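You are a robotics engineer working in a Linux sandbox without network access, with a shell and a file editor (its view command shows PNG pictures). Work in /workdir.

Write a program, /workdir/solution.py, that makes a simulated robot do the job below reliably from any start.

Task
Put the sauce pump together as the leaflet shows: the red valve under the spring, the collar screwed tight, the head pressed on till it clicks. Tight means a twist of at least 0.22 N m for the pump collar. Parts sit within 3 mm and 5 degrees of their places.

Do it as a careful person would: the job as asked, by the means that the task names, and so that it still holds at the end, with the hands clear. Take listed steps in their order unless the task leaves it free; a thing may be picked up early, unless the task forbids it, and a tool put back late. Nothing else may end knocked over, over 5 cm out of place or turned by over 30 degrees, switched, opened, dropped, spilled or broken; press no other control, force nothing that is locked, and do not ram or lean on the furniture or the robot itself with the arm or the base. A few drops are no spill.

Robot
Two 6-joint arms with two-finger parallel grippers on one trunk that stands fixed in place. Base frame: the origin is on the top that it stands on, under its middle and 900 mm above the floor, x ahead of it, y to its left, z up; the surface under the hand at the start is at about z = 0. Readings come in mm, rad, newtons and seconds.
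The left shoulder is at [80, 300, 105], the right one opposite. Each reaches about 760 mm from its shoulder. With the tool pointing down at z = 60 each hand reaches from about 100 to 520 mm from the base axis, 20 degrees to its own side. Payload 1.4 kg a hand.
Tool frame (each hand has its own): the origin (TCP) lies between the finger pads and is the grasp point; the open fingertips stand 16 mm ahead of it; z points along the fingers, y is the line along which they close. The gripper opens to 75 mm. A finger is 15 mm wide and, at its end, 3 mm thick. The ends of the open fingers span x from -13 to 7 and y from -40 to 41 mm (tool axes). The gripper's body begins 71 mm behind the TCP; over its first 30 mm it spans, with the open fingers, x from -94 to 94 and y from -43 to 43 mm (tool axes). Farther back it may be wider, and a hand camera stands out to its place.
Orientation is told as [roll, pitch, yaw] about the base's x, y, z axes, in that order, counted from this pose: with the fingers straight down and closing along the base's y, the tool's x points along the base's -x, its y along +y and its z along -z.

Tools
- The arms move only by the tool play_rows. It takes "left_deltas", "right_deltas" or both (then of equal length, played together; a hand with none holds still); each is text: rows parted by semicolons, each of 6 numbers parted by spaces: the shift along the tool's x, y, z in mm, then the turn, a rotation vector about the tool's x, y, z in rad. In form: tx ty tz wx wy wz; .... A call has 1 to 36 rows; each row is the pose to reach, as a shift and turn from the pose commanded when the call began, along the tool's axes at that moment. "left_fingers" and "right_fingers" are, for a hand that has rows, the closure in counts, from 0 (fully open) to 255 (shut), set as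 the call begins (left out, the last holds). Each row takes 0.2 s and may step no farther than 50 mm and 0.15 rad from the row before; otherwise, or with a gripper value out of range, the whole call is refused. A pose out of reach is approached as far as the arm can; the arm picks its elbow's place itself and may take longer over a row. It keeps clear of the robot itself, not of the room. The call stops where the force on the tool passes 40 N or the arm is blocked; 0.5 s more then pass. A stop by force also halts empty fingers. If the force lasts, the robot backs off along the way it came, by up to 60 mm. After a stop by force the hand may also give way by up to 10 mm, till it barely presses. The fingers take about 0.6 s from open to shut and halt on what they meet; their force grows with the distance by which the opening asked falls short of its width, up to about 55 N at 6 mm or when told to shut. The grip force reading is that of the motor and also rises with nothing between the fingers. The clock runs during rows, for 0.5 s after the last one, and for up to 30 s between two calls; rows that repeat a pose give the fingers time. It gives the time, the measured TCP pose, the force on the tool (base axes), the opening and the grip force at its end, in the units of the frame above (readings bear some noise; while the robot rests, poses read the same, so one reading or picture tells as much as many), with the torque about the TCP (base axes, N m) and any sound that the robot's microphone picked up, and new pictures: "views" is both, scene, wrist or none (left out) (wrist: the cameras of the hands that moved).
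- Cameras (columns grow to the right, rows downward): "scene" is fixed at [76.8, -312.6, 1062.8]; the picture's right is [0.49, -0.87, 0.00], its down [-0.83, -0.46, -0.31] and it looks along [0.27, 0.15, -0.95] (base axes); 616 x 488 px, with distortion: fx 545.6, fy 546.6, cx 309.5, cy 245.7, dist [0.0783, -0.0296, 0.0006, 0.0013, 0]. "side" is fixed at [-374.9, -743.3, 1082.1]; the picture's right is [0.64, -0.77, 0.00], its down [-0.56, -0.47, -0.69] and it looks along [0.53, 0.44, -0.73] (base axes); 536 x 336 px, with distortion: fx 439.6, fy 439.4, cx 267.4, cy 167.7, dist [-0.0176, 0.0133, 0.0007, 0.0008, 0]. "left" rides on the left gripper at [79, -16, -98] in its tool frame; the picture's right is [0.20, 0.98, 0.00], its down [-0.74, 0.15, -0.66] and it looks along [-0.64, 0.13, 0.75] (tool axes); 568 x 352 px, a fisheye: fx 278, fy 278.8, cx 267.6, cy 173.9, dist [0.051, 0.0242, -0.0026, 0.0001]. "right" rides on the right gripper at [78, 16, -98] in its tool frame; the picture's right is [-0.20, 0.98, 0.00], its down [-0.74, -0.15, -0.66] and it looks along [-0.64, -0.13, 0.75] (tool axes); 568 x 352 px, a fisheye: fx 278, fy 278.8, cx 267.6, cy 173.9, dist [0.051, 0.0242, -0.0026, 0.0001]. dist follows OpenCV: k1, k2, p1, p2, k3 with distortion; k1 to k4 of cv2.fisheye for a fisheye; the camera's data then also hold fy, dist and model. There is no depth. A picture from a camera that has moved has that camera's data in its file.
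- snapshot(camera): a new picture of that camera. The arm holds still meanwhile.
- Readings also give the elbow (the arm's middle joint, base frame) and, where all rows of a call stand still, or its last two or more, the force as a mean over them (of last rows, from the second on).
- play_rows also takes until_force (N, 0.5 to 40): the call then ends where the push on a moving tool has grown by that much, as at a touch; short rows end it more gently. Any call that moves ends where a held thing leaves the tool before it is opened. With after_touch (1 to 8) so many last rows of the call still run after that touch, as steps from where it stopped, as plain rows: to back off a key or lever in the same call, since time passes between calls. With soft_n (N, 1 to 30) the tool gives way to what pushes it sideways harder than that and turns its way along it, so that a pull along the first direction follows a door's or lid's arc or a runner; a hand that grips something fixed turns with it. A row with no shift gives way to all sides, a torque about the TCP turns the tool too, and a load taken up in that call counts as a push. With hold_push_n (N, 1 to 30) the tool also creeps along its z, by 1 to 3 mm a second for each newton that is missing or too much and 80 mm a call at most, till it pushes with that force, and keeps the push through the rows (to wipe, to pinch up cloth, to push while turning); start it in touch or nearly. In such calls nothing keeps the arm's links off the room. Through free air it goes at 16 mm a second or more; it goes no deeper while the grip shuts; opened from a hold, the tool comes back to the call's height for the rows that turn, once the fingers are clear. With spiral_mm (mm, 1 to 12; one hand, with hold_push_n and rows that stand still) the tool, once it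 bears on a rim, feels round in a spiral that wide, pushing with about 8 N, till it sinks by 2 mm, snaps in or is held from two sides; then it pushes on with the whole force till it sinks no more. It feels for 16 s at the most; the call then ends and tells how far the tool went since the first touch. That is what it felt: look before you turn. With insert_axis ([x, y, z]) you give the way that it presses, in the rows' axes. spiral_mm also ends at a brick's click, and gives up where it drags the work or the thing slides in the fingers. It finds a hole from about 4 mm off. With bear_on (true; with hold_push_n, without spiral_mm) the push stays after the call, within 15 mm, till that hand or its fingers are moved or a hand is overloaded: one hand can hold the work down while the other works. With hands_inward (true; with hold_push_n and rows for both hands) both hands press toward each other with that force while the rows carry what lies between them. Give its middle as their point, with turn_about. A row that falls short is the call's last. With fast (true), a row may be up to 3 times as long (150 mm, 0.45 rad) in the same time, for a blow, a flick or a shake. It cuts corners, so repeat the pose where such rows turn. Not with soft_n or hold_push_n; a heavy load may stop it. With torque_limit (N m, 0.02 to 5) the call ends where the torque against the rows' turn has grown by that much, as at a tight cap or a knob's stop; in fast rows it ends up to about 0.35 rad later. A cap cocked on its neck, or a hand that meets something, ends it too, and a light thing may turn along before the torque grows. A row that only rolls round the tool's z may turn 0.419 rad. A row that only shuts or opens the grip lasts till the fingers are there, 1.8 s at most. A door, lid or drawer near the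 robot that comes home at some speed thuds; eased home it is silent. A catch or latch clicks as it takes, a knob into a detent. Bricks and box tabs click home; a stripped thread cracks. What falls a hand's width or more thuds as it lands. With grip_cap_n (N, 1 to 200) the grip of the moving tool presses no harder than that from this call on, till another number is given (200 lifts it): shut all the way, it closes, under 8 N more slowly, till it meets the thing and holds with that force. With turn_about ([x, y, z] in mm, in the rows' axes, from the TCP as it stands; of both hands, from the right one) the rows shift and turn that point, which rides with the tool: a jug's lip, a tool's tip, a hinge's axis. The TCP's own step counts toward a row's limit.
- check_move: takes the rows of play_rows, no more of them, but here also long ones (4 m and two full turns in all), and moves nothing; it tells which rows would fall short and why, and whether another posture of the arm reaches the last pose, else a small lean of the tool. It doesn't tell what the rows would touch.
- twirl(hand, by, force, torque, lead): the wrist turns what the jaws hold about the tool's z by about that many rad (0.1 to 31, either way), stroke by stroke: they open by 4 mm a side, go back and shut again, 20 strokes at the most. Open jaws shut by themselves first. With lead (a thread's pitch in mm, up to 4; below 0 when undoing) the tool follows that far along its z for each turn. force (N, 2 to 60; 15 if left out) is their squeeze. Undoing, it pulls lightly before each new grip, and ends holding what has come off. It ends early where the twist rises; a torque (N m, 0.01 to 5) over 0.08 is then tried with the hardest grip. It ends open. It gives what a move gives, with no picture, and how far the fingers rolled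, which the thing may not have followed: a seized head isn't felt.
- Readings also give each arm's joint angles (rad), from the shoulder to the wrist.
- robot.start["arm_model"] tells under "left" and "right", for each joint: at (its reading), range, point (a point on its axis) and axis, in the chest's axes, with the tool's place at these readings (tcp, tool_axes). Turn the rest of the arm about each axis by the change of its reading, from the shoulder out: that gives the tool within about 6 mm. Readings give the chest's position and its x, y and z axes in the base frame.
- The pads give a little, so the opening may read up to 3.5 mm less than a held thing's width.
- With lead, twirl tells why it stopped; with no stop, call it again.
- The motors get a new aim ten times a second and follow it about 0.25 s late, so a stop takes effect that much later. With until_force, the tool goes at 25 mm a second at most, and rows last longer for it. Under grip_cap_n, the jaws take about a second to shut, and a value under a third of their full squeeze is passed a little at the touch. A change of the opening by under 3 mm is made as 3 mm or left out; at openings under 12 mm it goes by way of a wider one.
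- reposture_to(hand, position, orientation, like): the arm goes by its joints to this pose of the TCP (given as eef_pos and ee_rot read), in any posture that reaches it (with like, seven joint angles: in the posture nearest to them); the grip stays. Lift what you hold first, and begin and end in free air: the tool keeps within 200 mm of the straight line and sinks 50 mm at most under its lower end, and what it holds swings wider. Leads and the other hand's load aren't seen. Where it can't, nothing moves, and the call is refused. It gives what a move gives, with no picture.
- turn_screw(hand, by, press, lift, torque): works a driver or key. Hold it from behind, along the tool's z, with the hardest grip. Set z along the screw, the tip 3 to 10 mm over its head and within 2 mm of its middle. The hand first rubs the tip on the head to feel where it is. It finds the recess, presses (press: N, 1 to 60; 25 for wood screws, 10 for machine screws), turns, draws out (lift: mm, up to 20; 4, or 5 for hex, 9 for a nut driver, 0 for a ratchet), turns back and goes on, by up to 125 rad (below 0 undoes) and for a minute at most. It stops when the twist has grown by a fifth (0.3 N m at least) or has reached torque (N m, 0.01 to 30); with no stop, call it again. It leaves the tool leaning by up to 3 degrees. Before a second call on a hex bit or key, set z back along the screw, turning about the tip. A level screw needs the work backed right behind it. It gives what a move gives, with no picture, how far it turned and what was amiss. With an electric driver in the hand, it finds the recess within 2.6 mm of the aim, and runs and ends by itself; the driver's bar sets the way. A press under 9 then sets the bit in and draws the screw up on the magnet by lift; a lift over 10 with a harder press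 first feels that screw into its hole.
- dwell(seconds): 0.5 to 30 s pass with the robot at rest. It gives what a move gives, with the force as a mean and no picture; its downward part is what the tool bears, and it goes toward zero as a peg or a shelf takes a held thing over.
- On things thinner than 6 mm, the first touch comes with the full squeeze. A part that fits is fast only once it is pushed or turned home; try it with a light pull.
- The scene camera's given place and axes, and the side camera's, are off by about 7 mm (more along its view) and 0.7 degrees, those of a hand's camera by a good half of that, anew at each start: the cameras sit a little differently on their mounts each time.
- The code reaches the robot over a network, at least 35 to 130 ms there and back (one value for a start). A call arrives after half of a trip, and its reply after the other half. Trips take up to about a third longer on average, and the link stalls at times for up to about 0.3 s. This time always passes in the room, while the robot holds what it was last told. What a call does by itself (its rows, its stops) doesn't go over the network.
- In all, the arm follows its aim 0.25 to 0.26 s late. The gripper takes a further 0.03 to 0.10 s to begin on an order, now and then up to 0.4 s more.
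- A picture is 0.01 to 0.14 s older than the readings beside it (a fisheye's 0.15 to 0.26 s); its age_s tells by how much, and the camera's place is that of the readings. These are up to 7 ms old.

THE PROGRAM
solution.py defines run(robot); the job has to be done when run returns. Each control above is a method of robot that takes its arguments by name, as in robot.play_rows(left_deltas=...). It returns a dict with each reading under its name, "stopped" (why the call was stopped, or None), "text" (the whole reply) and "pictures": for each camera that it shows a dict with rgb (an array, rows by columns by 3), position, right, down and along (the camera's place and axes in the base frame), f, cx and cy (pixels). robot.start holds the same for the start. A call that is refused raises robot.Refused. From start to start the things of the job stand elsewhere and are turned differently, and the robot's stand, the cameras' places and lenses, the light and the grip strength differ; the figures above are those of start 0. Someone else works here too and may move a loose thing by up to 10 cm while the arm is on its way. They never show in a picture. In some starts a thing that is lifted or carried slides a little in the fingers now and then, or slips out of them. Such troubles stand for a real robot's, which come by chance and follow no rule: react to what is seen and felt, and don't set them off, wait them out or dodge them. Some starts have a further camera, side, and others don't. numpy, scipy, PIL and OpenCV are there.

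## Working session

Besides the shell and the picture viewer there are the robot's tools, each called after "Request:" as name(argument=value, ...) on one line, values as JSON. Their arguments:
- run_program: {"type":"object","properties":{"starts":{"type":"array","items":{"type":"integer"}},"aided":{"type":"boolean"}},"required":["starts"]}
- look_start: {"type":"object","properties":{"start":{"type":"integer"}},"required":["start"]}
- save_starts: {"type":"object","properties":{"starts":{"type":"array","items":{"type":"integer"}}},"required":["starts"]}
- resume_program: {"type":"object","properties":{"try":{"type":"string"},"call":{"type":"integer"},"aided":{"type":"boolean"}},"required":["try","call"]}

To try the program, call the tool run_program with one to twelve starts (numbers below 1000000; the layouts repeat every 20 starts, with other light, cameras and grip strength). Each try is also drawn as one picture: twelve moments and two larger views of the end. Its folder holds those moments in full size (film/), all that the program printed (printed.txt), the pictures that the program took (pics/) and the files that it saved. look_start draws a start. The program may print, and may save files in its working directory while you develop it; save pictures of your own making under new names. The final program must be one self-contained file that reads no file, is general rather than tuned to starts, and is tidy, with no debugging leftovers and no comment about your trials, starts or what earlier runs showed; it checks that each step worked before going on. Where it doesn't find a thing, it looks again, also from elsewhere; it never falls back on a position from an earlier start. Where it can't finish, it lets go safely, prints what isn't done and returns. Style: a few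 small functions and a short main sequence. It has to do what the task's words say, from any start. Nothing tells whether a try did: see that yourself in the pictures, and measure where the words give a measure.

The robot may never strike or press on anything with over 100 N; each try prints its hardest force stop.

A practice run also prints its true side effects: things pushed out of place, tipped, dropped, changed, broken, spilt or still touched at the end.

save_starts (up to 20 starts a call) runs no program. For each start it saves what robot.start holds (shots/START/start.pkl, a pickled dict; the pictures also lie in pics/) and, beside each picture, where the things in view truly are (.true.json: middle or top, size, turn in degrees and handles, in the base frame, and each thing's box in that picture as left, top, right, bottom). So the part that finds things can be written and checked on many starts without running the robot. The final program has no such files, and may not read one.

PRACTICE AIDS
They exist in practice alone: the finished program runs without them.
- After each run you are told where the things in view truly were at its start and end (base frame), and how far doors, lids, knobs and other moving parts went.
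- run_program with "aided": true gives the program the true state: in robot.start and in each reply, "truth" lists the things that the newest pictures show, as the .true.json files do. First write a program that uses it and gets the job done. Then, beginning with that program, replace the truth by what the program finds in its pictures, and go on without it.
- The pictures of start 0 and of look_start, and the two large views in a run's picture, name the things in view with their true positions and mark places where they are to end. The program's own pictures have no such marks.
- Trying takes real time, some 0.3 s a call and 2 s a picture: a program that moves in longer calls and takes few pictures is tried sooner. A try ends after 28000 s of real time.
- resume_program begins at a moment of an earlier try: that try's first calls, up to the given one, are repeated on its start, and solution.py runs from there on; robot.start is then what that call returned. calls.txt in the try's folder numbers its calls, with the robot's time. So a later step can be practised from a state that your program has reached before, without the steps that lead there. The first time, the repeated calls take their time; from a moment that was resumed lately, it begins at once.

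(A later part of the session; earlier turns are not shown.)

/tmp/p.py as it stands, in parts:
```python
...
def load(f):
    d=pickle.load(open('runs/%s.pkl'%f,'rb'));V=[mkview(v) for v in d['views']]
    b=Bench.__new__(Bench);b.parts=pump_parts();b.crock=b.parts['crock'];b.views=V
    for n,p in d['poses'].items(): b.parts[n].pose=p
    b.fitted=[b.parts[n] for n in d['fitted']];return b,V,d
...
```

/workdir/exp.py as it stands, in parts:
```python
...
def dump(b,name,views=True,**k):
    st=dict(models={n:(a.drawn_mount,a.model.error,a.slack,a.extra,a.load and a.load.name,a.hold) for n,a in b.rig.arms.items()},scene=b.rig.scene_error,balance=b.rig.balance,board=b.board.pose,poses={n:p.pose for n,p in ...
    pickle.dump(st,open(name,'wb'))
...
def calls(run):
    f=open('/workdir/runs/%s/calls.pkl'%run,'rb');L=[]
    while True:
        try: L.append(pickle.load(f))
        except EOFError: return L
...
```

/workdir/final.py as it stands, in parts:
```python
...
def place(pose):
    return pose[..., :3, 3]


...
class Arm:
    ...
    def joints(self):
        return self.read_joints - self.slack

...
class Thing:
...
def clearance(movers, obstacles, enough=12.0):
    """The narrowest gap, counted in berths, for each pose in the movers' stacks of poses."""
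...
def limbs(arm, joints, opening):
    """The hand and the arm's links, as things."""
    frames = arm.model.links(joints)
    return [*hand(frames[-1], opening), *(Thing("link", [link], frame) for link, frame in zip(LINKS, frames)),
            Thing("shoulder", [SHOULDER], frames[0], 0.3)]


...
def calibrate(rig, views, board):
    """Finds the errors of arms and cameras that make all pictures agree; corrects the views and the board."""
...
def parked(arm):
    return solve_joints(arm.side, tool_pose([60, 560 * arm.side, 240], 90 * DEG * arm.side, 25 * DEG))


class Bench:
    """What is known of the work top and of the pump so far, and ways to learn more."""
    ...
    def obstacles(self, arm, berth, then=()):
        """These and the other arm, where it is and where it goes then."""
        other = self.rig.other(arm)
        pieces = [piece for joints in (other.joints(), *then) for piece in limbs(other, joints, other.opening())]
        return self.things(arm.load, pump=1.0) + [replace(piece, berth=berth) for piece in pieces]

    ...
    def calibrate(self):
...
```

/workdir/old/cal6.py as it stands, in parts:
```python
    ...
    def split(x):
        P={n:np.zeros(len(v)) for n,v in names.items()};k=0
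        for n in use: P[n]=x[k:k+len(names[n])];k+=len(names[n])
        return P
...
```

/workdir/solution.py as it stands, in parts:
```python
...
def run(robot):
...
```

```bash
cd /workdir && cat src/g_work.py
```

```text
# ---------------------------------------------------------------- handling parts

def plan_carry(bench, part):
    """The first carry of the best way to the pump, and whether it ends there or at a stop on the board."""
    @cache
    def stops():
        spots = free_spots(part, bench.board, things)
        return [np.concatenate(column) for column in
                zip(*(stop for spot in spots for stop in stops_at(spot, arms, part, bench.board, grasps, things)))]

    def takings(some):
        sunk = shift(np.clip(place(resting(part, part.pose, bench.board) - part.pose), -6, 0))
        return np.array([ease_at_rest(arms, sunk @ start, some, things) for start in starts])

    arms, grasps, things, starts = bench.arms, grasps_of(part), bench.things(part, pump=2), same_poses(part, part.pose)
    if np.max(takings(grasps) + grasps.merits) < GRAZING / 2:
        grasps = max((grasps_of(part, heading, more) for heading in (0, -5, 5) for more in (0, -3, 3)),
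                     key=lambda some: np.max(takings(some) + some.merits))
    taking, step = takings(grasps), len(SPINS) // part.turns
    at_pump = ease_at_pump(arms, part, bench.crock.pose, grasps, bench.things(part))
    plain = (tilt(grasps.tools) > 120 * DEG) & ((part.name == "barrel") | ~steep(arms[0], grasps))
    for anyhow, count in ((False, 0), (False, 1), (True, 0), (False, 2), (True, 1), (True, 2)):
        ends = bench.crock.pose @ SPINS[::step]
        putting = spun(np.where(plain | anyhow, at_pump, -np.inf))[::step]
        for _ in range(count):
            ends, leaving, retaking = stops()
            putting = leaving + (retaking + putting.max(0) + grasps.merits).max((1, 2, 3), keepdims=True)
        carry = best_carry(arms, grasps, starts, taking, ends, putting)
        if carry.score > GRAZING / 2 + min(0, np.max(taking + grasps.merits)):
            break
    if not np.isfinite(carry.score):
        raise Trouble(f"the {part.name} lies where no hand can take it")
    return carry, count == 0


def approach(bench, arm, tool, thing, covers, point):
    """Brings the open hand near a tool pose; returns the move by which its own camera corrects a point of a thing."""
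    bench.park(bench.rig.other(arm))
    bench.travel(arm, arm.model.solve(tool @ shift(-BACK_OFF * Z)))
    pose, score = glimpse(bench.look(arm.name), thing, point, covers + [bench.board])
    move = place(pose @ shift(point)) - place(thing.pose @ shift(point))
    if score < 0.15 or norm(move) > 9:
        raise Trouble(f"the {thing.name} is not where it was")
    return shift(move)


def close_on(arm, tool, width):
    arm.slide(tool @ shift(-14 * Z), opening=min(75, width + SPARE))
    if arm.settle(tool, PINCH, 6) > 6:
        raise Trouble("something is in the fingers' way")
    arm.grip(0)
    if not -5 < arm.opening() - width < 3:
        raise Trouble("the fingers did not close on the part as they should")


def take(bench, part, carry):
    arm = carry.arm
    start = approach(bench, arm, carry.start @ carry.tool, part.at(carry.start), bench.covers(part),
                     place(carry.tool @ shift(PINCH))) @ carry.start
    close_on(arm, start @ carry.tool, carry.width)
    hold = inv(arm.pose()) @ start
    arm.load, arm.source, arm.hold = part, start, shift(-Y * place(hold @ carry.tool @ shift(PINCH))[1]) @ hold


def let_go(arm):
    arm.load = None
    arm.grip(min(75, arm.opening() + SPARE))
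    arm.slide(arm.pose() @ shift(-BACK_OFF * Z))


def set_down(bench, arm, pose):
    tool = pose @ inv(arm.hold)
    if norm(to_row(inv(tool) @ arm.pose()) / [50, 50, 50, 0.1, 0.1, 0.1]) > 1:
        bench.travel(arm, arm.model.solve(shift(LIFT * Z) @ tool))
    arm.settle(shift(12 * Z) @ tool, PINCH)
    arm.lower(shift(-6 * Z) @ tool, PINCH, 5)
    let_go(arm)


def stand_firm(bench, crock):
    """Sets the crock on a free part of the board if it hangs over the rim or is cramped; tells whether it is left as it stands."""
    things, grasps = bench.things(crock), wall_grasps()
    goal = firm_place(crock, bench.board, things) if tilt(crock.pose) > 4 * DEG or cramped(crock.pose) else None
    if goal is None:
        return True
    taking, putting = (ease_at_rest(bench.arms, pose, grasps, things) for pose in (crock.pose, goal))
    carry = best_carry(bench.arms, grasps, [crock.pose], [taking], [goal], putting[None])
    if carry.score < GRAZING / 2:
        return True
    take(bench, crock, carry)
    for pose in (crock.pose, goal):
        carry.arm.slide(shift(LIFT * Z) @ pose @ inv(carry.arm.hold), 6)
    set_down(bench, carry.arm, goal)
    bench.find_again(crock)
    bench.find_label()
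    return False


def watch(bench, arm, height, then=()):
    """Sets the other arm's camera on the pump, along the line on which this arm's fingers close; it leaves room for these joints."""
    target, other, side = place(bench.crock.pose @ shift(height * Z)), bench.rig.other(arm), arm.pose()[:3, 1]
    side = side * np.sign(side @ (place(other.model.links(other.joints())[0]) - target))
    if not bench.take_post(other, target, 22 if height > 150 else 37 if height == BARREL_TOP else 30, NEAR, side, then):
        raise Trouble("the other hand cannot watch the pump")


def both_views(bench, arm):
    return [bench.look(arm.name), bench.look(bench.rig.other(arm).name)]


def landmark(bench, target):
    """A part of the pump together with the fitted ones that show where it is; with its freedoms and the other things."""
    names = {"barrel": ["lid"], "plunger": ["collar", "first ring", "second ring"]}.get(target.name, [])
    others = [bench.parts[name] for name in names if bench.parts[name] in bench.fitted]
    sway, spin = ((0.8 if others else 2.5), 0) if target.name == "plunger" else (0.4, 1.5)
    loose = freedoms((2.5, 2.5, 0.3 if target.name == "crock" else 1.5), (sway, sway, spin), (NECK_TOP - target.seat) * Z)
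    return Thing(target.name, joined(target, *others), target.pose), loose, bench.covers(target, *others)


def sight_on_pump(bench, arm, part, loose, pivot, target, height):
    """With both hands' cameras: how a part lies at the pump and how well that fits. The pump's pose is brought up to
    date by the target, as this arm has it."""
    marks, marks_loose, covers = landmark(bench, target)
    views, held, tries = both_views(bench, arm), part is arm.load, []
    for wide in (1, 3):
        spin = 0.1 if held and part.name == "head" and wide == 1 else 1  # the spout's direction hardly shows from here
        tries.append(fit_pair(views, [part, marks], [wide * loose * [1, 1, 1, 1, 1, spin], marks_loose], [pivot, height * Z],
                              [cover for cover in covers if cover is not part], wide, riding=not held))
        if min(score for _, score in tries[0]) > 0.3:
            break
    (pose, score), (seen, sure) = max(tries, key=lambda fits: fits[0][1] * fits[1][1] * (1.25 if fits is tries[0] else 1))
    if sure < 0.08 or target is bench.crock and norm(place(seen - target.pose)) > 9:
        raise Trouble(f"the {target.name} is not where it was")
    neck, turned = shift((NECK_TOP - target.seat) * Z), turn(Z, yaw(inv(target.pose) @ seen))
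    bench.move_pump(shift(place((seen - target.pose) @ neck)) @ target.pose @ turned @ inv(target.pose))
    target.pose = seen if target.name == "plunger" else target.pose
    return pose if held else target.pose @ inv(seen) @ pose, score


def sight(bench, arm, gate, entered=False):
    """Brings the poses of the held part and of the pump up to date."""
    part, pivot = arm.load, place(inv(arm.hold) @ shift(PINCH))[2] * Z
    turns = (7, 7, 7) if part.name == "head" else (2, 2, 2) if part.name == "lid" else (0.8, 2, 0.8)
    loose = freedoms((1.5, 0.4, 1.5), turns, pivot, arm.hold[:3, :3])
    pose, score = sight_on_pump(bench, arm, part, loose, pivot, bench.parts[gate.target], gate.other)
    if score > 0.2:
        part.pose, arm.hold = pose, inv(arm.pose()) @ pose
    elif not entered:
        raise Trouble(f"the {part.name} is not in the fingers as it should be")


def offset(bench, part, gate):
    """Where the part's rim is, seen from the rim that it has to pass, in the crock's axes."""
    return place(part.pose @ shift(gate.own * Z) - bench.parts[gate.target].pose @ shift(gate.other * Z)) @ bench.crock.pose[:3, :3]


def tool_at(bench, arm, gate, spin, away):
    """The tool's pose that holds the part upright, with its rim this far from the gate's."""
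    at_gate = shift(place(bench.parts[gate.target].pose @ shift(gate.other * Z) - bench.crock.pose)) @ bench.crock.pose
    return at_gate @ shift(away - gate.own * Z) @ spin @ inv(arm.hold)


def line_up(bench, arm, gate, spin, away):
    """Brings the held part just over a gate."""
    for within in (0.9, 1.2, 1.5, 1.5):
        goal, point = tool_at(bench, arm, gate, spin, away), place(arm.hold @ shift(gate.own * Z))
        if norm(to_row(inv(arm.pose()) @ goal) / [8, 8, 8, 0.025, 0.025, 0.025]) > 1:
            arm.slide(goal)
        arm.arrive(point, place(goal @ shift(point)))
        sight(bench, arm, gate)
        if norm((offset(bench, arm.load, gate) - away) * [1, 1, 0.25]) < within and tilt(inv(bench.crock.pose) @ arm.load.pose) < 2.5 * DEG:
            break


def enter(bench, arm, gate, spin, away, force):
    """Lowers the held part through a gate, feeling about if it meets the rim; tells whether it is through."""
    def lower(push):
        goal = tool_at(bench, arm, gate, spin, offset(bench, part, gate) * [1, 1, 0] - gate.depth * Z)
        return gate.depth - arm.lower(goal, point, push, 4.5)

    def is_in(felt):
        sight(bench, arm, gate, entered=True)
        seen = offset(bench, part, gate)
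        return bench.rig.snaps > snaps or min(felt, -seen[2]) > gate.inside and norm(seen[:2]) < (5 if part.peg else 9)

    part, point, snaps = arm.load, place(arm.hold @ shift(gate.own * Z)), bench.rig.snaps
    arm.arrive(point, place(tool_at(bench, arm, gate, spin, away) @ shift(point)), HOVER + gate.narrows + 2)
    sunk = lower(force)
    for radius in gate.feel:
        if sunk < gate.inside + 0.6 and bench.rig.snaps == snaps:
            arm.wiggle(point, radius)
            sunk = lower(force)
    return is_in(sunk) or norm(offset(bench, part, gate)[:2]) < gate.catch and is_in(lower(part.force))


def insert(bench, arm, spin):
    """Leads the held part through its gates, lifting it and looking again whenever it stays on a rim."""
    part = arm.load
    watch(bench, arm, part.mouth, way_in(arm, part, bench.crock.pose @ spin, inv(arm.hold)))
    sight(bench, arm, part.gates[0])
    for gate in part.gates:
        for attempt in range(8):
            away = np.sqrt(max(attempt - 1, 0)) * turn(Z, 2.4 * attempt)[:3, 0] / 2 + (HOVER + gate.blocked * (attempt == 0)) * Z
            turned = spin @ turn(Z, DEG * np.sign(attempt) * (-1) ** attempt * (part.name == "lid"))
            line_up(bench, arm, gate, turned, away)
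            if enter(bench, arm, gate, turned, away, gate.force + attempt // 2 * 2 * (gate.catch > 0)):
                break
            arm.slide(shift((HOVER + 6 - offset(bench, part, gate)[2]) * bench.rig.up) @ arm.pose())
        else:
            raise Trouble(f"the {part.name} does not go in")


def straighten(bench, arm, spin):
    """Sets the held head square on the stem, which leaves it some play."""
    part, gate = arm.load, arm.load.gates[0]
    for _ in range(4):
        sight(bench, arm, gate, entered=True)
        if norm(to_row(inv(bench.crock.pose @ spin) @ part.pose)[3:]) < 1.5 * DEG:
            break
        arm.settle(tool_at(bench, arm, gate, spin, offset(bench, part, gate) * Z), place(arm.hold))


def push_down(bench, arm, spin):
    """Takes the held part down the pump as far as the fingers can, leaves it there and looks how it sits."""
    part, low = arm.load, lowest_hold(arm.load, inv(arm.hold))
    beyond, force = 12 if low == part.seat else 4, 7 if part.name == "head" and bench.rig.snaps else part.force
    play = [1.5, 1.5, 0] if part.peg else [9, 9, 0]
    goal = np.clip(place(inv(bench.crock.pose) @ part.pose), np.negative(play), play) + (low - beyond) * Z
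    for last in (False, False, True):
        left = arm.lower(bench.crock.pose @ shift(goal) @ spin @ inv(arm.hold), place(arm.hold), force)
        if left < beyond + 5 or last or not part.peg:
            break
        arm.wiggle(place(arm.hold), 2.5, force / 2)
    if part.peg and norm(place(inv(bench.crock.pose) @ part.pose)[:2]) > 9:
        raise Trouble(f"the {part.name} has gone astray")
    if part.name == "head":
        watch(bench, arm, part.mouth, in_reach(arm, arm.pose() @ shift(-BACK_OFF * Z)))
        straighten(bench, arm, spin)
    let_go(arm)
    if part.name in SUNK:
        part.pose = bench.crock.pose @ shift(bench.height(part) * Z)
    else:
        inspect(bench, arm, part)


def inspect(bench, arm, part):
    """Finds how a part sits on the pump."""
    target = bench.parts[part.gates[-1].target]
    watch(bench, arm, (part.seat + part.grips[0][0] + min(part.mouth, BARREL_TOP)) / 2)
    height = max(bench.height(part), part.seat)
    part.pose = bench.crock.pose @ turn(Z, yaw(inv(bench.crock.pose) @ part.pose)) @ shift(height * Z)
    loose = freedoms((0.7, 0.7, 4), (part.sway, part.sway, part.sway * (part.turns < 24)), part.middle)
    part.pose, score = sight_on_pump(bench, arm, part, loose, min(part.mouth - height, part.length) * Z, target, part.gates[-1].other)
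    if score < 0.15:
        raise Trouble(f"the {part.name} is not to be seen on the pump")
    if part.name == "head":
        find_spout(bench, part)


def find_spout(bench, head):
    """Finds from above, by the lid's edges, where the spout points."""
    lid, collar, views = bench.parts["lid"], bench.parts["collar"], bench.look_round(place(head.pose), 70)
    if len(views) == 2:
        things = [head, Thing("lid", joined(lid, collar), lid.pose)]
        looses = [freedoms((1.5, 1.5, 1), (0.7, 0.7, 6)), freedoms((3, 3, 2), (0.5, 0.5, 2))]
        (pose, score), (seen, sure) = fit_pair(views, things, looses, [15 * Z, 10 * Z], bench.covers(head, lid, collar), riding=True)
        if min(score, sure) > 0.2:
            head.pose = head.pose @ turn(Z, yaw(inv(seen) @ pose) - yaw(inv(lid.pose) @ head.pose))


def bring(bench, part):
    """Puts a loose part on the pump, or else lays it where that can be done from."""
    carry, to_pump = plan_carry(bench, part)
    take(bench, part, carry)
    carry.arm.slide(shift(LIFT * Z) @ carry.arm.pose(), 8)
    if to_pump:
        spin = inv(bench.crock.pose) @ carry.end
        bench.travel(carry.arm, carry.arm.model.solve(carry.end @ shift(arrival(part) * Z) @ inv(carry.arm.hold)))
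        insert(bench, carry.arm, spin)
        push_down(bench, carry.arm, spin)
    else:
        set_down(bench, carry.arm, carry.end)
        bench.find_again(part)


def push_again(bench, part):
    """Takes a new hold of a part that is on the pump but not home."""
    sleeves = [bench.parts[name] for name in ("barrel", "collar") if part.name == "lid" and bench.parts[name] in bench.fitted]
    grasps, things, crock = grasps_of(part), bench.things(part, *sleeves), bench.crock.pose
    start = part.pose if part.turns < 24 else crock @ shift(bench.height(part) * Z)
    end = crock @ turn(Z, yaw(inv(crock) @ start) - wrap(yaw(inv(crock) @ start), 2 * np.pi / part.turns))
    carry = best_carry(bench.arms, grasps, [start], [ease_at_rest(bench.arms, start, grasps, things)],
                       [end], ease_at_pump(bench.arms, part, end, grasps, things)[None])
    if not np.isfinite(carry.score):
        raise Trouble(f"no hand can push the {part.name} home")
    take(bench, part, carry)
    if part.name == "lid":
        carry.arm.slide(shift(8 * bench.rig.up) @ carry.arm.pose())
        insert(bench, carry.arm, inv(crock) @ end)
    elif part.name == "head":
        carry.arm.slide(shift(place(part.pose - end)) @ end @ inv(carry.arm.hold))
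    push_down(bench, carry.arm, inv(crock) @ end)


def press(bench, barrel):
    """Presses the barrel home, with the fingertips on its rim."""
    lid, clear, low = bench.parts["lid"], bench.height(barrel) + barrel.length + 20, BARREL_TOP - 6
    options = axis_grasps(bench.arms, bench.crock.pose, (15, 22, 30, 40, 50), (clear + 6, low + 12), 30, bench.things(barrel))
    arm, tools, scores = max(options, key=lambda option: option[2].max())
    if not np.isfinite(scores.max()):
        raise Trouble("no hand can press on the barrel")
    tool, up = tools[scores.argmax()], bench.rig.up
    bench.move_pump(approach(bench, arm, tool, lid, bench.covers(lid), 20 * Z))
    aim = shift(place(bench.crock.pose - tool @ shift(FINGERTIP))) @ tool
    arm.slide(shift(clear * up) @ aim, opening=24)
    arm.settle(shift((clear - 8) * up) @ aim, FINGERTIP)
    left = arm.lower(shift(low * up) @ aim, FINGERTIP, barrel.force)
    arm.slide(shift(15 * Z) @ arm.pose())
    arm.slide(arm.pose() @ shift(-35 * Z), opening=75)
    if left < 2.5:
        barrel.pose = None
        raise Trouble("there is no barrel in the lid")
    barrel.pose = bench.crock.pose @ shift((low + left - 2 - barrel.length) * Z)
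    inspect(bench, arm, barrel)


def turn_stroke(arm, path):
    """Turns what the fingers hold along these joints, at last in small steps; tells whether it took a firm twist."""
    path = path + arm.aim - path[0]
    stopped = arm.play([*path[1:], path[-1]], torque_limit=0.3)["stopped"]
    for _ in range(10 if stopped else 0):
        at = norm(path - arm.aim, axis=1).argmin()
        if arm.reading("torque") @ arm.rig.up > TIGHT or at == len(path) - 1:
            break
        arm.play([arm.aim + (path[at + 1] - path[at]) / 2] * 2, trust=0)
    tight = arm.reading("torque") @ arm.rig.up > TIGHT
    arm.play([arm.joints()] * 2)
    return tight


def screw_tight(bench, collar):
    """Turns the collar stroke by stroke, with the hand leaning past the stem, until it takes a firm twist."""
    def sweep(option):
        runs = np.tile(option[2], 2) > GRAZING / 2
        lengths = [np.argmin(np.append(runs[start:start + 25], False)) for start in range(72)]
        start = max(range(72), key=lambda start: (lengths[start], np.tile(option[2], 2)[start:start + lengths[start]].sum()))
        return option[0], option[1][np.arange(start, start + lengths[start])[::-1] % 72]

    options = axis_grasps(bench.arms, bench.crock.pose, (15, 22, 30), [127], 58, bench.things(collar))
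    arm, tools = max(map(sweep, options), key=lambda option: len(option[1]))
    if len(tools) < 6:
        raise Trouble("no hand has room to turn the collar")
    tools = approach(bench, arm, tools[len(tools) // 2], collar, bench.covers(collar), collar.middle) @ tools
    path = arm.model.solve(tools)
    arm.slide(tools[len(tools) // 2], opening=58)
    for _ in range(int(1700 / (5 * len(tools) - 5))):
        arm.play(path[norm(path - arm.joints(), axis=1).argmin()::-1])
        arm.settle(tools[0], PINCH)
        arm.grip(0)
        arm.slide(shift(-1.5 * bench.rig.up) @ arm.pose(), trust=0)
        tight = turn_stroke(arm, path)
        arm.grip(58)
        if tight:
            arm.slide(arm.pose() @ shift(-BACK_OFF * Z), opening=75)
            collar.pose = bench.crock.pose @ shift((collar.seat + 1) * Z)
            return arm
    raise Trouble("the collar does not come tight")


def is_home(bench, part):
    local = inv(bench.crock.pose) @ part.pose
    level = abs(local[2, 2]) > np.cos(part.lean * DEG)
    return -5 < bench.height(part) - part.seat < part.spare and level and (part.name != "head" or bench.rig.snaps and abs(yaw(local)) < 2.5 * DEG)


def free_hands(bench):
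    """Leaves what a hand holds on the pump if it is there, or else where it came from."""
    for arm in bench.arms:
        arm.ease_off()
        if arm.load and not bench.on_pump(arm.load) and arm.load not in bench.fitted:
            if arm.load.gates and norm(place(arm.load.pose - bench.crock.pose)[:2]) < 60:
                arm.slide(shift(np.clip(arrival(arm.load) - bench.height(arm.load), 0, LIFT) * Z) @ arm.pose())
            bench.park(bench.rig.other(arm))
            set_down(bench, arm, arm.source)
        elif arm.load or arm.opening() < 70:
            let_go(arm)


def advance(bench, part):
    """Does what is next needed to get a part into its place; tells whether it is there now."""
    tight = part.name != "collar"
    if not bench.on_pump(part):
        bring(bench, part)
    elif part.name == "barrel":
        press(bench, part)
    elif part.name == "collar" and bench.height(part) < part.free:
        inspect(bench, screw_tight(bench, part), part)
        tight = True
    elif not is_home(bench, part):
        push_again(bench, part)
    if not (bench.on_pump(part) and is_home(bench, part) and tight):
        return False
    bench.fitted.append(part)
    bench.seat(bench.fitted[:-1] if part.name in SUNK else bench.fitted)
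    return True


def keep_seated(bench, lid):
    """Sets the lid back if it has left its seat, as it lifts with whatever sticks in it; tells whether it was there."""
    pose, stand = bench.find_lid()
    local = inv(stand) @ pose
    if local[2, 3] + 57 * tilt(local) < lid.seat + 6.8:
        return True
    if bench.parts["collar"] in bench.fitted:
        lid.grips = ((31, 46), (27, 46))
        grasps_of.cache_clear()
    lid.pose, bench.crock.pose = pose, stand
    try:
        push_again(bench, lid)
    finally:
        bench.seat(bench.fitted)
    return False


def persist(bench, step, part):
    """Repeats a step until it tells that the part is in its place, and looks afresh whenever something goes wrong."""
    troubled = False
    for arm in bench.arms:
        arm.mishaps.clear()
    for _ in range(12):
        try:
            if troubled:
                free_hands(bench)
                bench.survey_again(part)
            troubled, bench.errand = False, None
            if step(bench, part):
                return
        except SETBACKS as trouble:
            print(f"Looking again, as {trouble}.")
            if bench.errand and not troubled:
                bench.errand[0].mishaps.append(bench.errand[1])
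            troubled = True
    raise Trouble(f"the {part.name} would not go into its place")


def mount(bench, part):
    persist(bench, advance, part)
    if part.name in ("plunger", "head"):
        persist(bench, keep_seated, bench.parts["lid"])
    print(f"The {part.name} is in its place.")
```

```bash
cd /workdir && cat lg.sh; cat runs/052_start244/printed.txt | head -70 | cut -c1-200; cat t_p.py | head -50; cat old/drive.py
```

```text
#!/bin/bash
# lg.sh run from to
awk -v a=$2 -v b=$3 '$1>=a && $1<=b' runs/$1*/log.txt | grep -v "${4:-find \|refit\|shares\|located\|arrive\|twist\|NOT ALL}" | sed 's/  */ /g; s/\. / /g; s/\.\]/]/g; s/\[ /[/g' | cut -c1-170
Stopping, as the left arm has no free way. Not done: lid, barrel, valve, spring, plunger, collar, first ring, second ring, head.
The hands may not be clear, as the left arm has no free way.
# offline: find all parts in stored views of 20..39 (cached), then plan all carries
from t_col import *
from t_f import pick,err
from multiprocessing import Pool
ORDER=['crock','lid','barrel','collar','head','first ring','second ring','valve','spring']
def bench_of(s):
    V,st=load(s);b=Bench(Fake(pickle.load(open('shots/%d/start.pkl'%(s%20),'rb'))));b.board=Thing('board',BOARD,st['board']);b.fixtures=fixtures(b.board)
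    for n,a in b.rig.arms.items():
        m=st['models'][n];a.drawn_mount=m[0];a.model=ArmModel(a.side,m[0],m[1]);a.read_joints=parked(a)
    f='v/poses%d.pkl'%s
    if not os.path.exists(f):
        V=pick(V,s);b.parts['plunger'].pose=b.board.pose@shift(PLUNGER_SOCKET);sc={}
        for n in ORDER:
            r=find(V,b.parts[n],b.board,90,b.covers());b.parts[n].pose,sc[n]=r[0]
        pickle.dump(({n:p.pose for n,p in b.parts.items()},sc),open(f,'wb'))
    P,sc=pickle.load(open(f,'rb'))
    for n,p in P.items(): b.parts[n].pose=p
    g=gauge(st);bad=[]
    for n in ORDER:
        p=b.parts[n];e=min((err(p,p.pose,t,g) for t in(st['truth']['rings'] if 'ring' in n.split() else [tru(st,n)])),key=lambda e:norm(e[0]))
        if norm(e[0])>6 or abs(e[1])>8: bad.append('%s(%.2f) %.0fmm %.0fdeg'%(n,sc[n],norm(e[0]),e[1]))
    return b,bad
def one(s):
    b,bad=bench_of(s);out=[]
    for p in list(b.parts.values())[1:]:
        t0=time.process_time();txt='';[a.mishaps.clear() for a in b.arms]
        try:
            for k in range(3):
                c,ok=plan_carry(b,p);txt+='%s%.0f/%.0f%s'%(c.arm.name[0],c.score,np.arccos(-c.tool[2,2])/DEG,'' if ok else '>%.0f>'%(tilt(c.end)/DEG))
                if ok: break
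                p.pose=c.end if tilt(c.end)>1 else resting(p,shift(place(c.end))@turn(Z,yaw(c.end)),b.board)
        except Trouble as e: txt+='FAIL t%.0f'%(tilt(p.pose)/DEG)
        out.append('%s %s%s'%(p.name[:3],txt,' (%.0fs)'%(time.process_time()-t0) if time.process_time()-t0>6 else ''));p.pose=b.crock.pose@shift(p.seat*Z);b.fitted.append(p)
    print(s,'; '.join(out),bad or '',flush=True)
if __name__=='__main__': Pool(2).map(one,eval(sys.argv[1]),1)
import sys;sys.path.insert(0,'/workdir')
from exp import *
def run(robot):
    spy=Spy(robot);trace();S.until=3300;S.most=8
    hook(Bench,'__init__',lambda r,b,*a:setattr(S,'bench',b))
    hook(dev,'stand_clear',before=lambda b:(log('DONE t %.0f'%S.spy.t),verdict(b)))
    def pr(*a):
        e=sys.exc_info()[1]
        if e is not None and not isinstance(e,Trouble): oops()
        print(*a)
    dev.print=pr
    try: dev.run(spy)
    except BaseException: oops()
    verdict(S.bench)
```

```bash
cd /workdir && cat exp.py; cat t_l.py; ls runs/052_start244 runs/052_start244/pics runs/052_start332 | head -150
```

```text
# dev harness: logging, truth, dumps
import dev,traceback,copy,resource
from dev import *
NAMES={'crock':'sauce crock','lid':'crock lid','barrel':'pump barrel','valve':'foot valve','spring':'return spring','plunger':'pump plunger','collar':'pump collar','head':'pump head'}
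S=type('S',(),dict(spy=None,f=None,depth=0,n=0))
def log(*a):
    if S.f is None: S.f=open('log.txt','a')
    print('%4d'%(S.spy.n if S.spy else 0)+' '*S.depth,*['%.2f'%x if isinstance(x,(float,np.floating)) else np.array2string(x,precision=1) if isinstance(x,np.ndarray) else x for x in a],file=S.f,flush=True)
class Spy:
    def __init__(s,robot): s.r=robot;s.start=robot.start;s.Refused=robot.Refused;s.truth={};s.n=0;s.t=0;s.note(robot.start);S.spy=s
    def note(s,r):
        if 'left_eef_pos' not in r and not r.get('pictures'): s.last=dict(r,truth=s.last.get('truth'));return
        rings=[t for t in r.get('truth') or [] if t['name']=='portion ring']
        if len(rings)==2: s.truth['rings']=rings
        for t in r.get('truth') or []: s.truth[t['name']]=t
        s.last=r;s.t=r.get('time_s',s.t)
    def __getattr__(s,n):
        if n.startswith('__'): raise AttributeError(n)
        def f(**k):
            if s.t>getattr(S,'until',1e9): S.until=1e9;raise KeyboardInterrupt('out of time')
            r=getattr(s.r,n)(**k);s.n+=1;s.note(r);pickle.dump((s.n,n,k,{a:b for a,b in r.items() if a not in('pictures','truth')}),open('calls.pkl','ab'))
            if any(w in r['text'] for w in('heard','sound','click','thud','crack')): log('HEARD',[l[:80] for l in r['text'].split('\n') if any(w in l for w in('heard','sound','click','thud','crack'))],{k:v for k,v in r.items() if 'sound' in k or 'heard' in k})
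            if r.get('stopped'): log('STOP',r['stopped'][:150])
            return r
        return f
def true_pose(part,t):
    h=max(S.corners[:,2].max() for S in part.solids);y=t['yaw']*DEG
    M=shift(t['centre'])@turn(Z,y-90*DEG*(part.name in('crock','head')))@shift(-h/2*Z)
    return M@shift(-24*X) if part.name=='head' else M
def centre(p,pose=None):
    h=max(S.corners[:,2].max() for S in p.solids);return place((p.pose if pose is None else pose)@shift(h/2*Z+24*X*(p.name=='head')))
def tr(p,pose=None):
    T=S.spy.truth
    if 'ring' in p.name.split():
        L=[t for t in S.spy.last.get('truth') or [] if t['name']=='portion ring']+T.get('rings',[])
        return min(L[:2],key=lambda t:norm(centre(p,pose)-t['centre'])) if L else None
    return T.get(NAMES[p.name])
def vs(p,pose=None):
    pose=p.pose if pose is None else pose
    if pose is None: return 'none'
    t=tr(p,pose);c=centre(p,pose)
    return '%s t%.0f y%.0f'%(c.round(),tilt(pose)/DEG,wrap(yaw(pose)+np.pi/2)/DEG)+(' err %s T t%.0f y%.0f'%((c-t['centre']).round(1),t['tilt'],t['yaw']) if t else '')
def rel(p):
    t=tr(p);c=S.spy.truth.get('sauce crock')
    if not t or not c: return ''
    h=max(S.corners[:,2].max() for S in p.solids);d=np.subtract(t['centre'],c['centre'])+[0,0,50-h/2]
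    if p.name=='head': d=d-turn(Z,(t['yaw']-90)*DEG)[:3,0]*24
    return 'TRUE %s t%.0f dy%.0f'%(d.round(),t['tilt'],wrap(t['yaw']-c['yaw'],90 if p.name=='lid' else 360))
def slim(v): return dict(v.__dict__,hands=dict(v.hands))
def vdump(views,name='views.pkl'): pickle.dump([slim(v) for v in views],open(name,'wb'))
def mkview(d):
    v=View(d['camera'],d['picture'],d['pose'],d['joints'],d['hands'],d.get('balance',np.ones(3)));v.__dict__.update(d);return v
def vload(name): return [mkview(d) for d in pickle.load(open(name,'rb'))]
def dump(b,name,views=True,**k):
    st=dict(models={n:(a.drawn_mount,a.model.error,a.slack,a.extra,a.load and a.load.name,a.hold) for n,a in b.rig.arms.items()},scene=b.rig.scene_error,balance=b.rig.balance,board=b.board.pose,poses={n:p.pose for n,p in b.parts.items()},fitted=[p.name for p in b.fitted],truth=S.spy.truth,n=S.spy.n,views=[slim(v) for v in b.views[-30:]] if views else [],**k)
    pickle.dump(st,open(name,'wb'))
def restore(b,name):
    st=pickle.load(open(name,'rb'))
    for n,a in b.rig.arms.items():
        a.drawn_mount,e,a.slack,a.extra,l,a.hold=st['models'][n];a.aim=a.joints();a.model=ArmModel(a.side,a.drawn_mount,e);a.load=l and b.parts[l]
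    b.rig.scene_error=st['scene'];b.rig.balance=st['balance'];b.board=Thing('board',BOARD,st['board']);b.fixtures=fixtures(b.board)
    for n,p in st['poses'].items(): b.parts[n].pose=p
    b.floor=st.get('floor') or b.crock.pose[2,3];b.rig.up=b.crock.pose[:3,2]
    b.fitted=[b.parts[n] for n in st['fitted']];b.views=[mkview(d) for d in st['views']];return st
def resume(robot,path):
    spy=Spy(robot);spy.start=dict(robot.start,pictures=pickle.load(open('/workdir/shots/0/start.pkl','rb'))['pictures'])
    b=Bench(spy);st=restore(b,'/workdir/runs/'+path);spy.n=st['n'];spy.truth=dict(st['truth'],**spy.truth);return b
def oops():
    t=traceback.format_exc().strip().split('\n');m=('OOPS',[l.strip().split('/')[-1].replace('.py", line','').replace(', in','') for l in t if l.strip().startswith('File') and 'exp.py' not in l][-5:],t[-1]);print(*m);log(*m)
def overlay(v,things,centre,half,size=330,covers=()):
    c=np.array(centre,float);d=c-place(v.pose);r=unit(np.cross(d,Z));u=unit(np.cross(r,d))
    a,b=np.meshgrid(np.linspace(-half,half,size),np.linspace(half,-half,size))
    im=cv2.remap(v.picture['rgb'][:,:,::-1],v.project(c+a[...,None]*r+b[...,None]*u).astype(np.float32),None,cv2.INTER_CUBIC)
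    for t,col in zip(things,((0,255,0),(0,0,255),(255,0,255),(0,255,255))):
        for _,loc,_,_ in t.outline(place(v.pose)):
            P=apply(t.pose,loc);P=P[shown(v,P,list(covers)+[o for o in things if o is not t])]-place(v.pose);P=P*((d@d)/(P@d))[:,None]-d
            for x,y in zip(P@r,P@u): cv2.circle(im,(int(round((x/half+1)*(size-1)/2)),int(round((1-y/half)*(size-1)/2))),1,col,-1)
    return im
def hook(owner,name,after=None,before=None):
    fn=getattr(owner,name,None)
    if fn is None: return
    def g(*a,**k):
        if before: before(*a,**k)
        S.depth+=1
        try: r=fn(*a,**k)
        finally: S.depth-=1
        if after:
            try: after(r,*a,**k)
            except Exception: log('hook failed',name,traceback.format_exc()[-300:])
        return r
    setattr(owner,name,g)
def limit(n):
    S.count=getattr(S,'count',0)+(n=='free_hands')
    if S.count>getattr(S,'most',4): raise KeyboardInterrupt('too many troubles')
def trace():
    G=[];F=[]
    hook(dev,'glimpse',lambda r,v,t,p,c,*a,**k:G.append((v,t,r,p,c)))
    hook(dev,'fit',lambda r,V,t,*a,**k:F.__setitem__(slice(None),[r[1]]))
    def show(b,part,target,c,half):
        m,_,cov=landmark(b,target);V=b.views[-2:];p0=V[1].pose;V[1].move_to(S.cam)
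        cv2.imwrite('s%04d_%s.jpg'%(S.spy.n,part.name.replace(' ','')),mont([overlay(v,[part,m],c,half,300,[x for x in cov if x is not part]) for v in V],2));V[1].move_to(p0)
    def scs(): return ' '.join('%.2f/%.2f'%(r[0][1],r[1][1]) for r in S.R)
    def sight_(r,b,arm,gate,**k):
        part=arm.load;t=b.parts[gate.target];h=gate.other;c=place(t.pose@shift(h*Z));show(b,part,t,c+5*Z,80 if part.name=='lid' else 46);p=shift(gate.own*Z)
        log('sight',t.name,scs(),'at',offset(b,part,gate),'t%.1f'%(tilt(inv(b.crock.pose)@part.pose)/DEG),'y%.1f'%(yaw(inv(b.crock.pose)@part.pose)/DEG) if part.turns<24 else '','dp',place(part.pose@p)-place(S.pre['poses'][part.name]@p),'dt',c-place(S.pre['poses'][t.name]@shift(h*Z)),rel(part),'tt%.1f'%(tilt(t.pose)/DEG)+rel(t)[4:] if t.name=='plunger' else 'L'+rel(b.parts['lid'])[4:] if k else '')
    def inspect_(r,b,arm,part):
        t=b.parts[part.gates[-1].target];part.name=='head' or show(b,part,t,place(b.crock.pose@shift((part.seat+part.length+110)/2*Z)),75);L=inv(b.crock.pose)@part.pose
        log('INSPECT',scs(),place(L),'t%.1f y%.1f'%(tilt(L)/DEG,yaw(L)/DEG),rel(part),'L'+rel(b.parts['lid'])[4:],'crock',vs(b.crock)[-42:])
    def presight(b,arm,gate,**k): S.pre=dict(poses={n:p.pose for n,p in b.parts.items()},hold=arm.hold,fitted=[p.name for p in b.fitted],part=(arm.load or gate).name,gate=arm.load and arm.load.gates.index(gate),k=k);S.b=b;S.R=[]
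    hook(dev,'sight',sight_,presight);hook(dev,'inspect',inspect_,presight)
    hook(dev,'fit_pair',lambda r,*a,**k:S.R.append(r))
    hook(dev,'both_views',lambda r,*a:pickle.dump(dict(S.pre,views=[slim(v) for v in r]),open('s%04d.pkl'%S.spy.n,'wb')))
    hook(View,'move_to',before=lambda v,p:setattr(S,'cam',v.pose))
    def watch_(r,b,arm,h,*a):
        t=place(b.crock.pose@shift(h*Z));o=b.rig.other(arm);e=place(o.pose()@o.model.mount)-t
        log('watch d%.0f down %.0f off-y %.0f'%(norm(e),np.arcsin(unit(e)[2])/DEG,np.arccos(abs(unit(e[:2])@unit(arm.pose()[:2,1])))/DEG))
    hook(dev,'watch',watch_)
    hook(Rig,'allows',lambda r,rig,arm,*a:r or log('NOT ALLOWED',arm.name,S.spy.last.get('text','')[:170]))
    def lid_(r,b):
        L=inv(r[1])@r[0];log('LID',scs(),place(L),'t%.1f y%.1f'%(tilt(L)/DEG,yaw(L)/DEG),rel(b.parts['lid']),'stand',vs(b.crock,r[1])[-42:]);V=b.views[-2:]
        cv2.imwrite('s%04d_LID.jpg'%S.spy.n,mont([overlay(v,[b.parts['lid'].at(r[0]),b.crock.at(r[1])],place(r[1]@shift(80*Z)),105,300) for v in V],2));dump(b,'k%04d.pkl'%S.spy.n,False,V=[slim(v) for v in V],pre=S.pre3,floor=b.floor)
    hook(Bench,'find_lid',lid_,lambda b:(setattr(S,'R',[]),setattr(S,'pre3',{n:q.pose for n,q in b.parts.items()})))
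    def spout_(r,b,h):
        L=inv(b.parts['lid'].pose)@h.pose;V=b.views[-2:];log('SPOUT',scs(),'y%.1f'%(yaw(L)/DEG),rel(h),'L'+rel(b.parts['lid'])[4:],'down',[int(np.arcsin(unit(place(v.pose-h.pose))[2])/DEG) for v in V])
        dump(b,'p%04d.pkl'%S.spy.n,False,V=[slim(v) for v in V],pre=S.pre4)
    hook(dev,'find_spout',spout_,lambda b,h:(setattr(S,'R0',S.R),setattr(S,'R',[]),setattr(S,'pre4',h.pose),log('side y%.1f'%(yaw(inv(b.crock.pose)@h.pose)/DEG))))
    hook(dev,'firm_place',lambda r,*a:log('firm place',None if r is None else place(r)))
    hook(dev,'stand_firm',lambda r,b,c:log('FIRM',r,vs(c)))
    hook(Bench,'find_pump',lambda r,b:log('pump',vs(b.crock)))
    def appr(r,b,arm,tool,t,c,p):
        v,t,(m,sc),p,c=G[-1];cv2.imwrite('s%04d_app.jpg'%S.spy.n,overlay(v,[t.at(m)],place(t.pose@shift(p)),60,300,c));log('approach',arm.name,t.name,sc,place(r))
    hook(dev,'approach',appr)
    for n in('bring','press','push_again','free_hands','set_down'): hook(dev,n,before=lambda b,*a,n=n:(log(n.upper()),limit(n),n in('press','push_again') and dump(b,'b%04d_%s.pkl'%(S.spy.n,n),False)))
    hook(Bench,'survey_again',before=lambda b,p:(log('SURVEY'),setattr(S,'pre2',{n:q.pose for n,q in b.parts.items()})))
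    hook(Bench,'locate',before=lambda b,p,hints=(),**k:S.spy.n>150 and dump(b,'l%04d_%s.pkl'%(S.spy.n,p.name.replace(' ','')),hints=hints,pre=getattr(S,'pre2',0)))
    hook(dev,'refit',lambda r,V,p,*a:S.depth<3 and S.spy.n>150 and log('refit',p.name,r[1]))
    hook(dev,'screw_tight',before=lambda b,p:dump(b,'b%04d_screw.pkl'%S.spy.n,False))
    def twist(r,rig,c,**k):
        if getattr(S,'tw',0):
            a=rig.arms['left' if 'left_deltas' in k else 'right'];log('twist',a.reading('torque').round(2).tolist(),'yaw %.0f z %.1f'%(yaw(a.pose())/DEG,a.at(PINCH)[2]),a.reading('ft_force'))
    hook(Rig,'call',twist);hook(dev,'turn_stroke',lambda *a:setattr(S,'tw',0),lambda *a:setattr(S,'tw',1))
    hook(Arm,'arrive',lambda r,a,p,t,o=0:log('arrive %.0f'%o,a.at(p)-t+o*a.rig.up,'F %.0f'%a.push()))
    hook(dev,'enter',lambda r,*a:log('ENTER',r))
    hook(Arm,'wiggle',lambda r,a,p,*rad:log('wiggle',rad,a.at(p)-S.p,a.reading('ft_force')),lambda a,p,*k:setattr(S,'p',a.at(p)))
    hook(dev,'plan_carry',lambda r,b,p:log('plan',p.name,r[1],r[0].arm.name,'score',r[0].score,'lean %.0f h %.0f end t%.0f'%(np.arccos(-r[0].tool[2,2])/DEG,place(r[0].tool@shift(PINCH))[2],tilt(r[0].end)/DEG),vs(p)))
    hook(dev,'close_on',lambda r,arm,t,w:log('closed',arm.opening(),w))
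    hook(dev,'mount',before=lambda b,p,*a:(dump(b,'b%04d_%s.pkl'%(S.spy.n,p.name.replace(' ',''))),log('MOUNT',p.name,'cpu %.0f t %.0f mem %d'%(time.process_time(),S.spy.t,resource.getrusage(0).ru_maxrss/1000))))
    hook(dev,'insert',before=lambda b,a,e:dump(b,'b%04d_insert.pkl'%S.spy.n,False,spin=e))
    hook(Arm,'lower',lambda r,arm,goal,point,force,*a:log('lower f%.0f left %.1f maxF %.0f'%(force,r,S.F),arm.reading('ft_force'),'off',(place(arm.pose()@shift(point))-place(goal@shift(point)))[:2]),lambda *a:setattr(S,'F',0))
    hook(Arm,'push',lambda r,a:setattr(S,'F',max(getattr(S,'F',0),r)))
    hook(Bench,'locate',lambda r,b,p,*a,**k:log('located',p.name,vs(p)))
    hook(dev,'find',lambda r,V,p,*a:log('find',p.name,[(place(q)[:2].round().tolist(),round(float(s),2)) for q,s in r[:3]]))
    hook(Bench,'find_label',lambda r,b:log('label',vs(b.crock)))
    hook(dev,'label_shares',lambda r,*a:log('shares',(r*10).round()))
    hook(dev,'screw_tight',lambda r,b,p:log('screwed',r.reading('torque')))
    init=Trouble.__init__;Trouble.__init__=lambda s,m:(init(s,m),log('TROUBLE',m))[0]
def verdict(b):
    for c in('scene','left','right'): b.rig.look(c)
    if S.spy.truth: log('END',*['%s %s;'%(n,rel(p)[5:]) for n,p in b.parts.items() if p.pose is not None and n!='crock'])

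def calls(run):
    f=open('/workdir/runs/%s/calls.pkl'%run,'rb');L=[]
    while True:
        try: L.append(pickle.load(f))
        except EOFError: return L
def pic_of(run,n):
    k=[c[0] for c in calls(run) if c[1]=='snapshot'].index(n)
    return [f for f in sorted(glob.glob('/workdir/runs/%s/pics/*.png'%run),key=lambda f:int(f.split('/')[-1].split('_')[0])) if '/000_' not in f][k]
# replay a locate dump: python t_l.py 045_start150/l0158_head
from exp import *
def bench_from(f):
    st=pickle.load(open('runs/%s.pkl'%f,'rb'));b=Bench.__new__(Bench);b.parts=pump_parts();b.crock=b.parts['crock'];b.board=Thing('board',BOARD,st['board'])
    for n,p in st['poses'].items(): b.parts[n].pose=p
    b.fitted=[b.parts[n] for n in st['fitted']];b.views=[mkview(d) for d in st['views']];S.spy=type('A',(),dict(truth=st['truth'],last={},n=0));return b,st
def show(b,p,pose,n=8,half=55):
    cov=b.covers(p);V=best_views(b.views,place(pose@shift(p.middle)),cov,n)
    return [overlay(v,[p.at(pose)],centre(p,pose),half,300,cov+[b.board]) for v in V]
if __name__=='__main__':
    b,st=bench_from(sys.argv[1]);name=sys.argv[1].split('_')[-1].replace('ring',' ring');p=b.parts[name];p.pose=None;t0=time.time()
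    F=find(b.views,p,b.board,90,b.covers())
    for q,s in F[:3]: print(round(s,2),vs(p,q))
    print(time.time()-t0,tr(p,F[0][0]))
    cv2.imwrite('v/a.jpg',mont(show(b,p,F[0][0]),4))
runs/052_start244:
calls.pkl
calls.txt
film
film.png
log.txt
pics
printed.txt
solution.py

runs/052_start244/pics:
000_left.json
000_left.png
000_right.json
000_right.png
000_scene.json
000_scene.png
000_side.json
000_side.png
007_scene.json
007_scene.png
009_left.json
009_left.png
012_left.json
012_left.png
014_left.json
014_left.png
017_left.json
017_left.png
019_left.json
019_left.png
022_left.json
022_left.png
025_left.json
025_left.png
028_left.json
028_left.png
033_right.json
033_right.png
036_right.json
036_right.png
038_right.json
038_right.png
041_right.json
041_right.png
043_right.json
043_right.png
046_right.json
046_right.png
049_right.json
049_right.png
052_right.json
052_right.png
056_scene.json
056_scene.png
060_right.json
060_right.png
063_right.json
063_right.png
067_right.json
067_right.png
070_right.json
070_right.png
084_left.json
084_left.png
085_scene.json
085_scene.png
086_left.json
086_left.png
087_right.json
087_right.png
090_scene.json
090_scene.png
091_left.json
091_left.png
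092_right.json
092_right.png

runs/052_start332:
b0103_lid.pkl
b0114_insert.pkl
b0187_barrel.pkl
b0199_insert.pkl
b0255_press.pkl
b0282_valve.pkl
calls.pkl
calls.txt
film
film.png
k0330.pkl
k0487.pkl
k0545.pkl
k0687.pkl
k0833.pkl
k0995.pkl
k1128.pkl
k1289.pkl
l0330_valve.pkl
l0487_valve.pkl
l0545_valve.pkl
l0687_valve.pkl
l0833_valve.pkl
l0995_valve.pkl
l1128_valve.pkl
l1289_valve.pkl
log.txt
pics
printed.txt
s0064_app.jpg
s0107_app.jpg
s0119.pkl
s0119_lid.jpg
s0123.pkl
s0123_lid.jpg
s0126.pkl
s0126_lid.jpg
s0139.pkl
s0139_lid.jpg
s0144.pkl
s0144_lid.jpg
s0147.pkl
s0147_lid.jpg
s0162.pkl
s0162_lid.jpg
s0167.pkl
s0167_lid.jpg
s0176.pkl
s0176_lid.jpg
s0187.pkl
s0187_lid.jpg
s0193_app.jpg
s0204.pkl
s0204_barrel.jpg
s0208.pkl
s0208_barrel.jpg
s0211.pkl
s0211_barrel.jpg
s0214.pkl
s0214_barrel.jpg
s0228.pkl
s0228_barrel.jpg
s0255.pkl
s0255_barrel.jpg
s0261_app.jpg
s0282.pkl
s0282_barrel.jpg
s0330_LID.jpg
s0440_app.jpg
s0487_LID.jpg
s0500_app.jpg
```

```bash
cd /workdir && cut -c1-170 runs/052_start244/log.txt | head -60; cat runs/052_start244/pics/009_left.json | head -c 700; grep -n "class Fake" -A12 *.py | head -30
```

```text
  42 TROUBLE the left arm has no free way
  42 TROUBLE the left arm has no free way
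  42 TROUBLE the left arm has no free way
  42 TROUBLE the left arm has no free way
  42 TROUBLE the left arm has no free way
  42 TROUBLE the left arm has no free way
  42 TROUBLE the left arm has no free way
  42 TROUBLE the left arm has no free way
  42 TROUBLE the left arm has no free way
  42 TROUBLE the left arm has no free way
  57   find crock [([275.0, -209.0], 0.44), ([176.0, 257.0], 0.15)]
  57 located crock [ 275. -209.   64.] t0 y153 err [ 1.1 -0.6  1.8] T t0 y-117
  57   find lid [([236.0, 59.0], 0.45)]
  57 located lid [236.  59.  28.] t0 y106 err [-0.4  0.1  3.4] T t0 y16
  57   find barrel [([462.0, 116.0], 0.33), ([208.0, -154.0], 0.11), ([449.0, -343.0], 0.09)]
  64   TROUBLE the left arm has no free way
  64 DONE t 201
  67 END lid [-38. 267.  -0.] t0 dy43; plunger [131. -48.   0.] t0 dy28;
  67  FREE_HANDS
  69  TROUBLE the left arm has no free way
  72 END lid [-38. 267.  -0.] t0 dy43; plunger [131. -48.   0.] t0 dy28;
{"position": [128.3, 263.5, 261.9], "right": [-0.1734, 0.9782, -0.1141], "down": [0.2299, 0.1528, 0.9612], "along": [0.9576, 0.1404, -0.2513], "f": 278.0, "cx": 267.6, "cy": 173.9, "fy": 278.8, "dist": [0.051, 0.0242, -0.0026, 0.0001], "model": "fisheye", "age_s": 0.241}dev.py:11:class Fake:
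dev.py-12-    class Refused(Exception): pass
dev.py-13-    def __init__(s,start): s.start=start
dev.py-14-    def snapshot(s,camera): return s.next
dev.py-15-def replay(L,pick=lambda r:True):
dev.py-16-    f=Fake(L[0]);rig=Rig(f);V=[]
dev.py-17-    for r in L[1:]:
dev.py-18-        if 'left_eef_pos' in r:
dev.py-19-            rig.reply=r
dev.py-20-            for a in rig.arms.values(): a.update()
dev.py-21-        for k in r.get('pictures',{}):
dev.py-22-            if k!='side' and pick(r): f.next=r;v=rig.look(k);v.tag=r.get('tag');v.truth=r.get('truth');V.append(v)
dev.py-23-    return rig,V
```

```bash
cd /workdir && cat > rp.py <<'EOF'
# replay a recorded run offline as far as the calls agree
from exp import *
import json
class Diverged(BaseException): pass
class Replay:
    class Refused(Exception): pass
    def __init__(s,run):
        s.run=run;s.L=calls(run);s.i=0
        s.files=[f for f in sorted(glob.glob('/workdir/runs/%s/pics/*.png'%run),key=lambda f:int(f.split('/')[-1].split('_')[0])) if '/000_' not in f];s.k=0
        st=int(run.split('start')[1]);s.start=pickle.load(open('/workdir/shots/%d/start.pkl'%st,'rb'))
    def pic(s):
        f=s.files[s.k];s.k+=1;d=json.load(open(f[:-3]+'json'));d['rgb']=cv2.imread(f)[:,:,::-1].copy();return f.split('_')[-1][:-4],d
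    def __getattr__(s,n):
        if n.startswith('__'): raise AttributeError(n)
        def f(**k):
            if s.i>=len(s.L) or s.L[s.i][1]!=n or set(k)!=set(s.L[s.i][2]): raise Diverged((s.i,n))
            r=dict(s.L[s.i][3]);s.i+=1
            if n=='snapshot': c,d=s.pic();r['pictures']={c:d}
            return r
        return f
EOF
echo ok
```

```text
ok
```

Request:
save_starts(starts=[244])

```text
shots/244: start.pkl, pics/000_scene.true.json, pics/000_right.true.json, pics/000_left.true.json, pics/000_side.true.json
```

```bash
cd /workdir && cat > v.py <<'EOF'
from rp import *
r=Replay('052_start244');b=Bench(r)
b.calibrate();print(r.i,place(b.board.pose),yaw(b.board.pose)/DEG)
arm=b.arms[0]
S.spy=type('A',(),dict(truth={},last={},n=0));dump(b,'v/244.pkl',False,q={a.name:a.joints() for a in b.arms})
for a in b.arms:
    print(a.name,a.joints().round(2),parked(a).round(2))
    for o in b.obstacles(a,1.3):
        g=[(m.name,round(float(clearance([m],[o],30.)[0]),1)) for m in limbs(a,a.joints()[None],75)]
        g=[x for x in g if x[1]<30]
        if g: print('  ',o.name,g)
    for i,s in enumerate(BEHIND):
        g=clearance(limbs(a,a.joints()[None],75),[Thing('b',[s],b.board.pose,.7)],60.)
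        print(i,g)
EOF
python v.py
```

```text
41 [ 327.6  -133.79   -0.  ] 0.8908786683216805
left [-1.57 -0.18  1.54  1.36  1.57  0.  ] [-1.57 -0.18  1.53  1.35  1.57 -0.  ]
   unknown [('shoulder', 14.8)]
0 [60.]
1 [60.]
2 [60.]
3 [60.]
4 [60.]
5 [60.]
6 [60.]
right [-1.58 -0.18  1.53  1.36  1.56 -0.01] [-1.57 -0.18  1.53  1.35  1.57  0.  ]
   unknown [('shoulder', 22.1)]
0 [60.]
1 [60.]
2 [60.]
3 [60.]
4 [60.]
5 [60.]
6 [60.]
```

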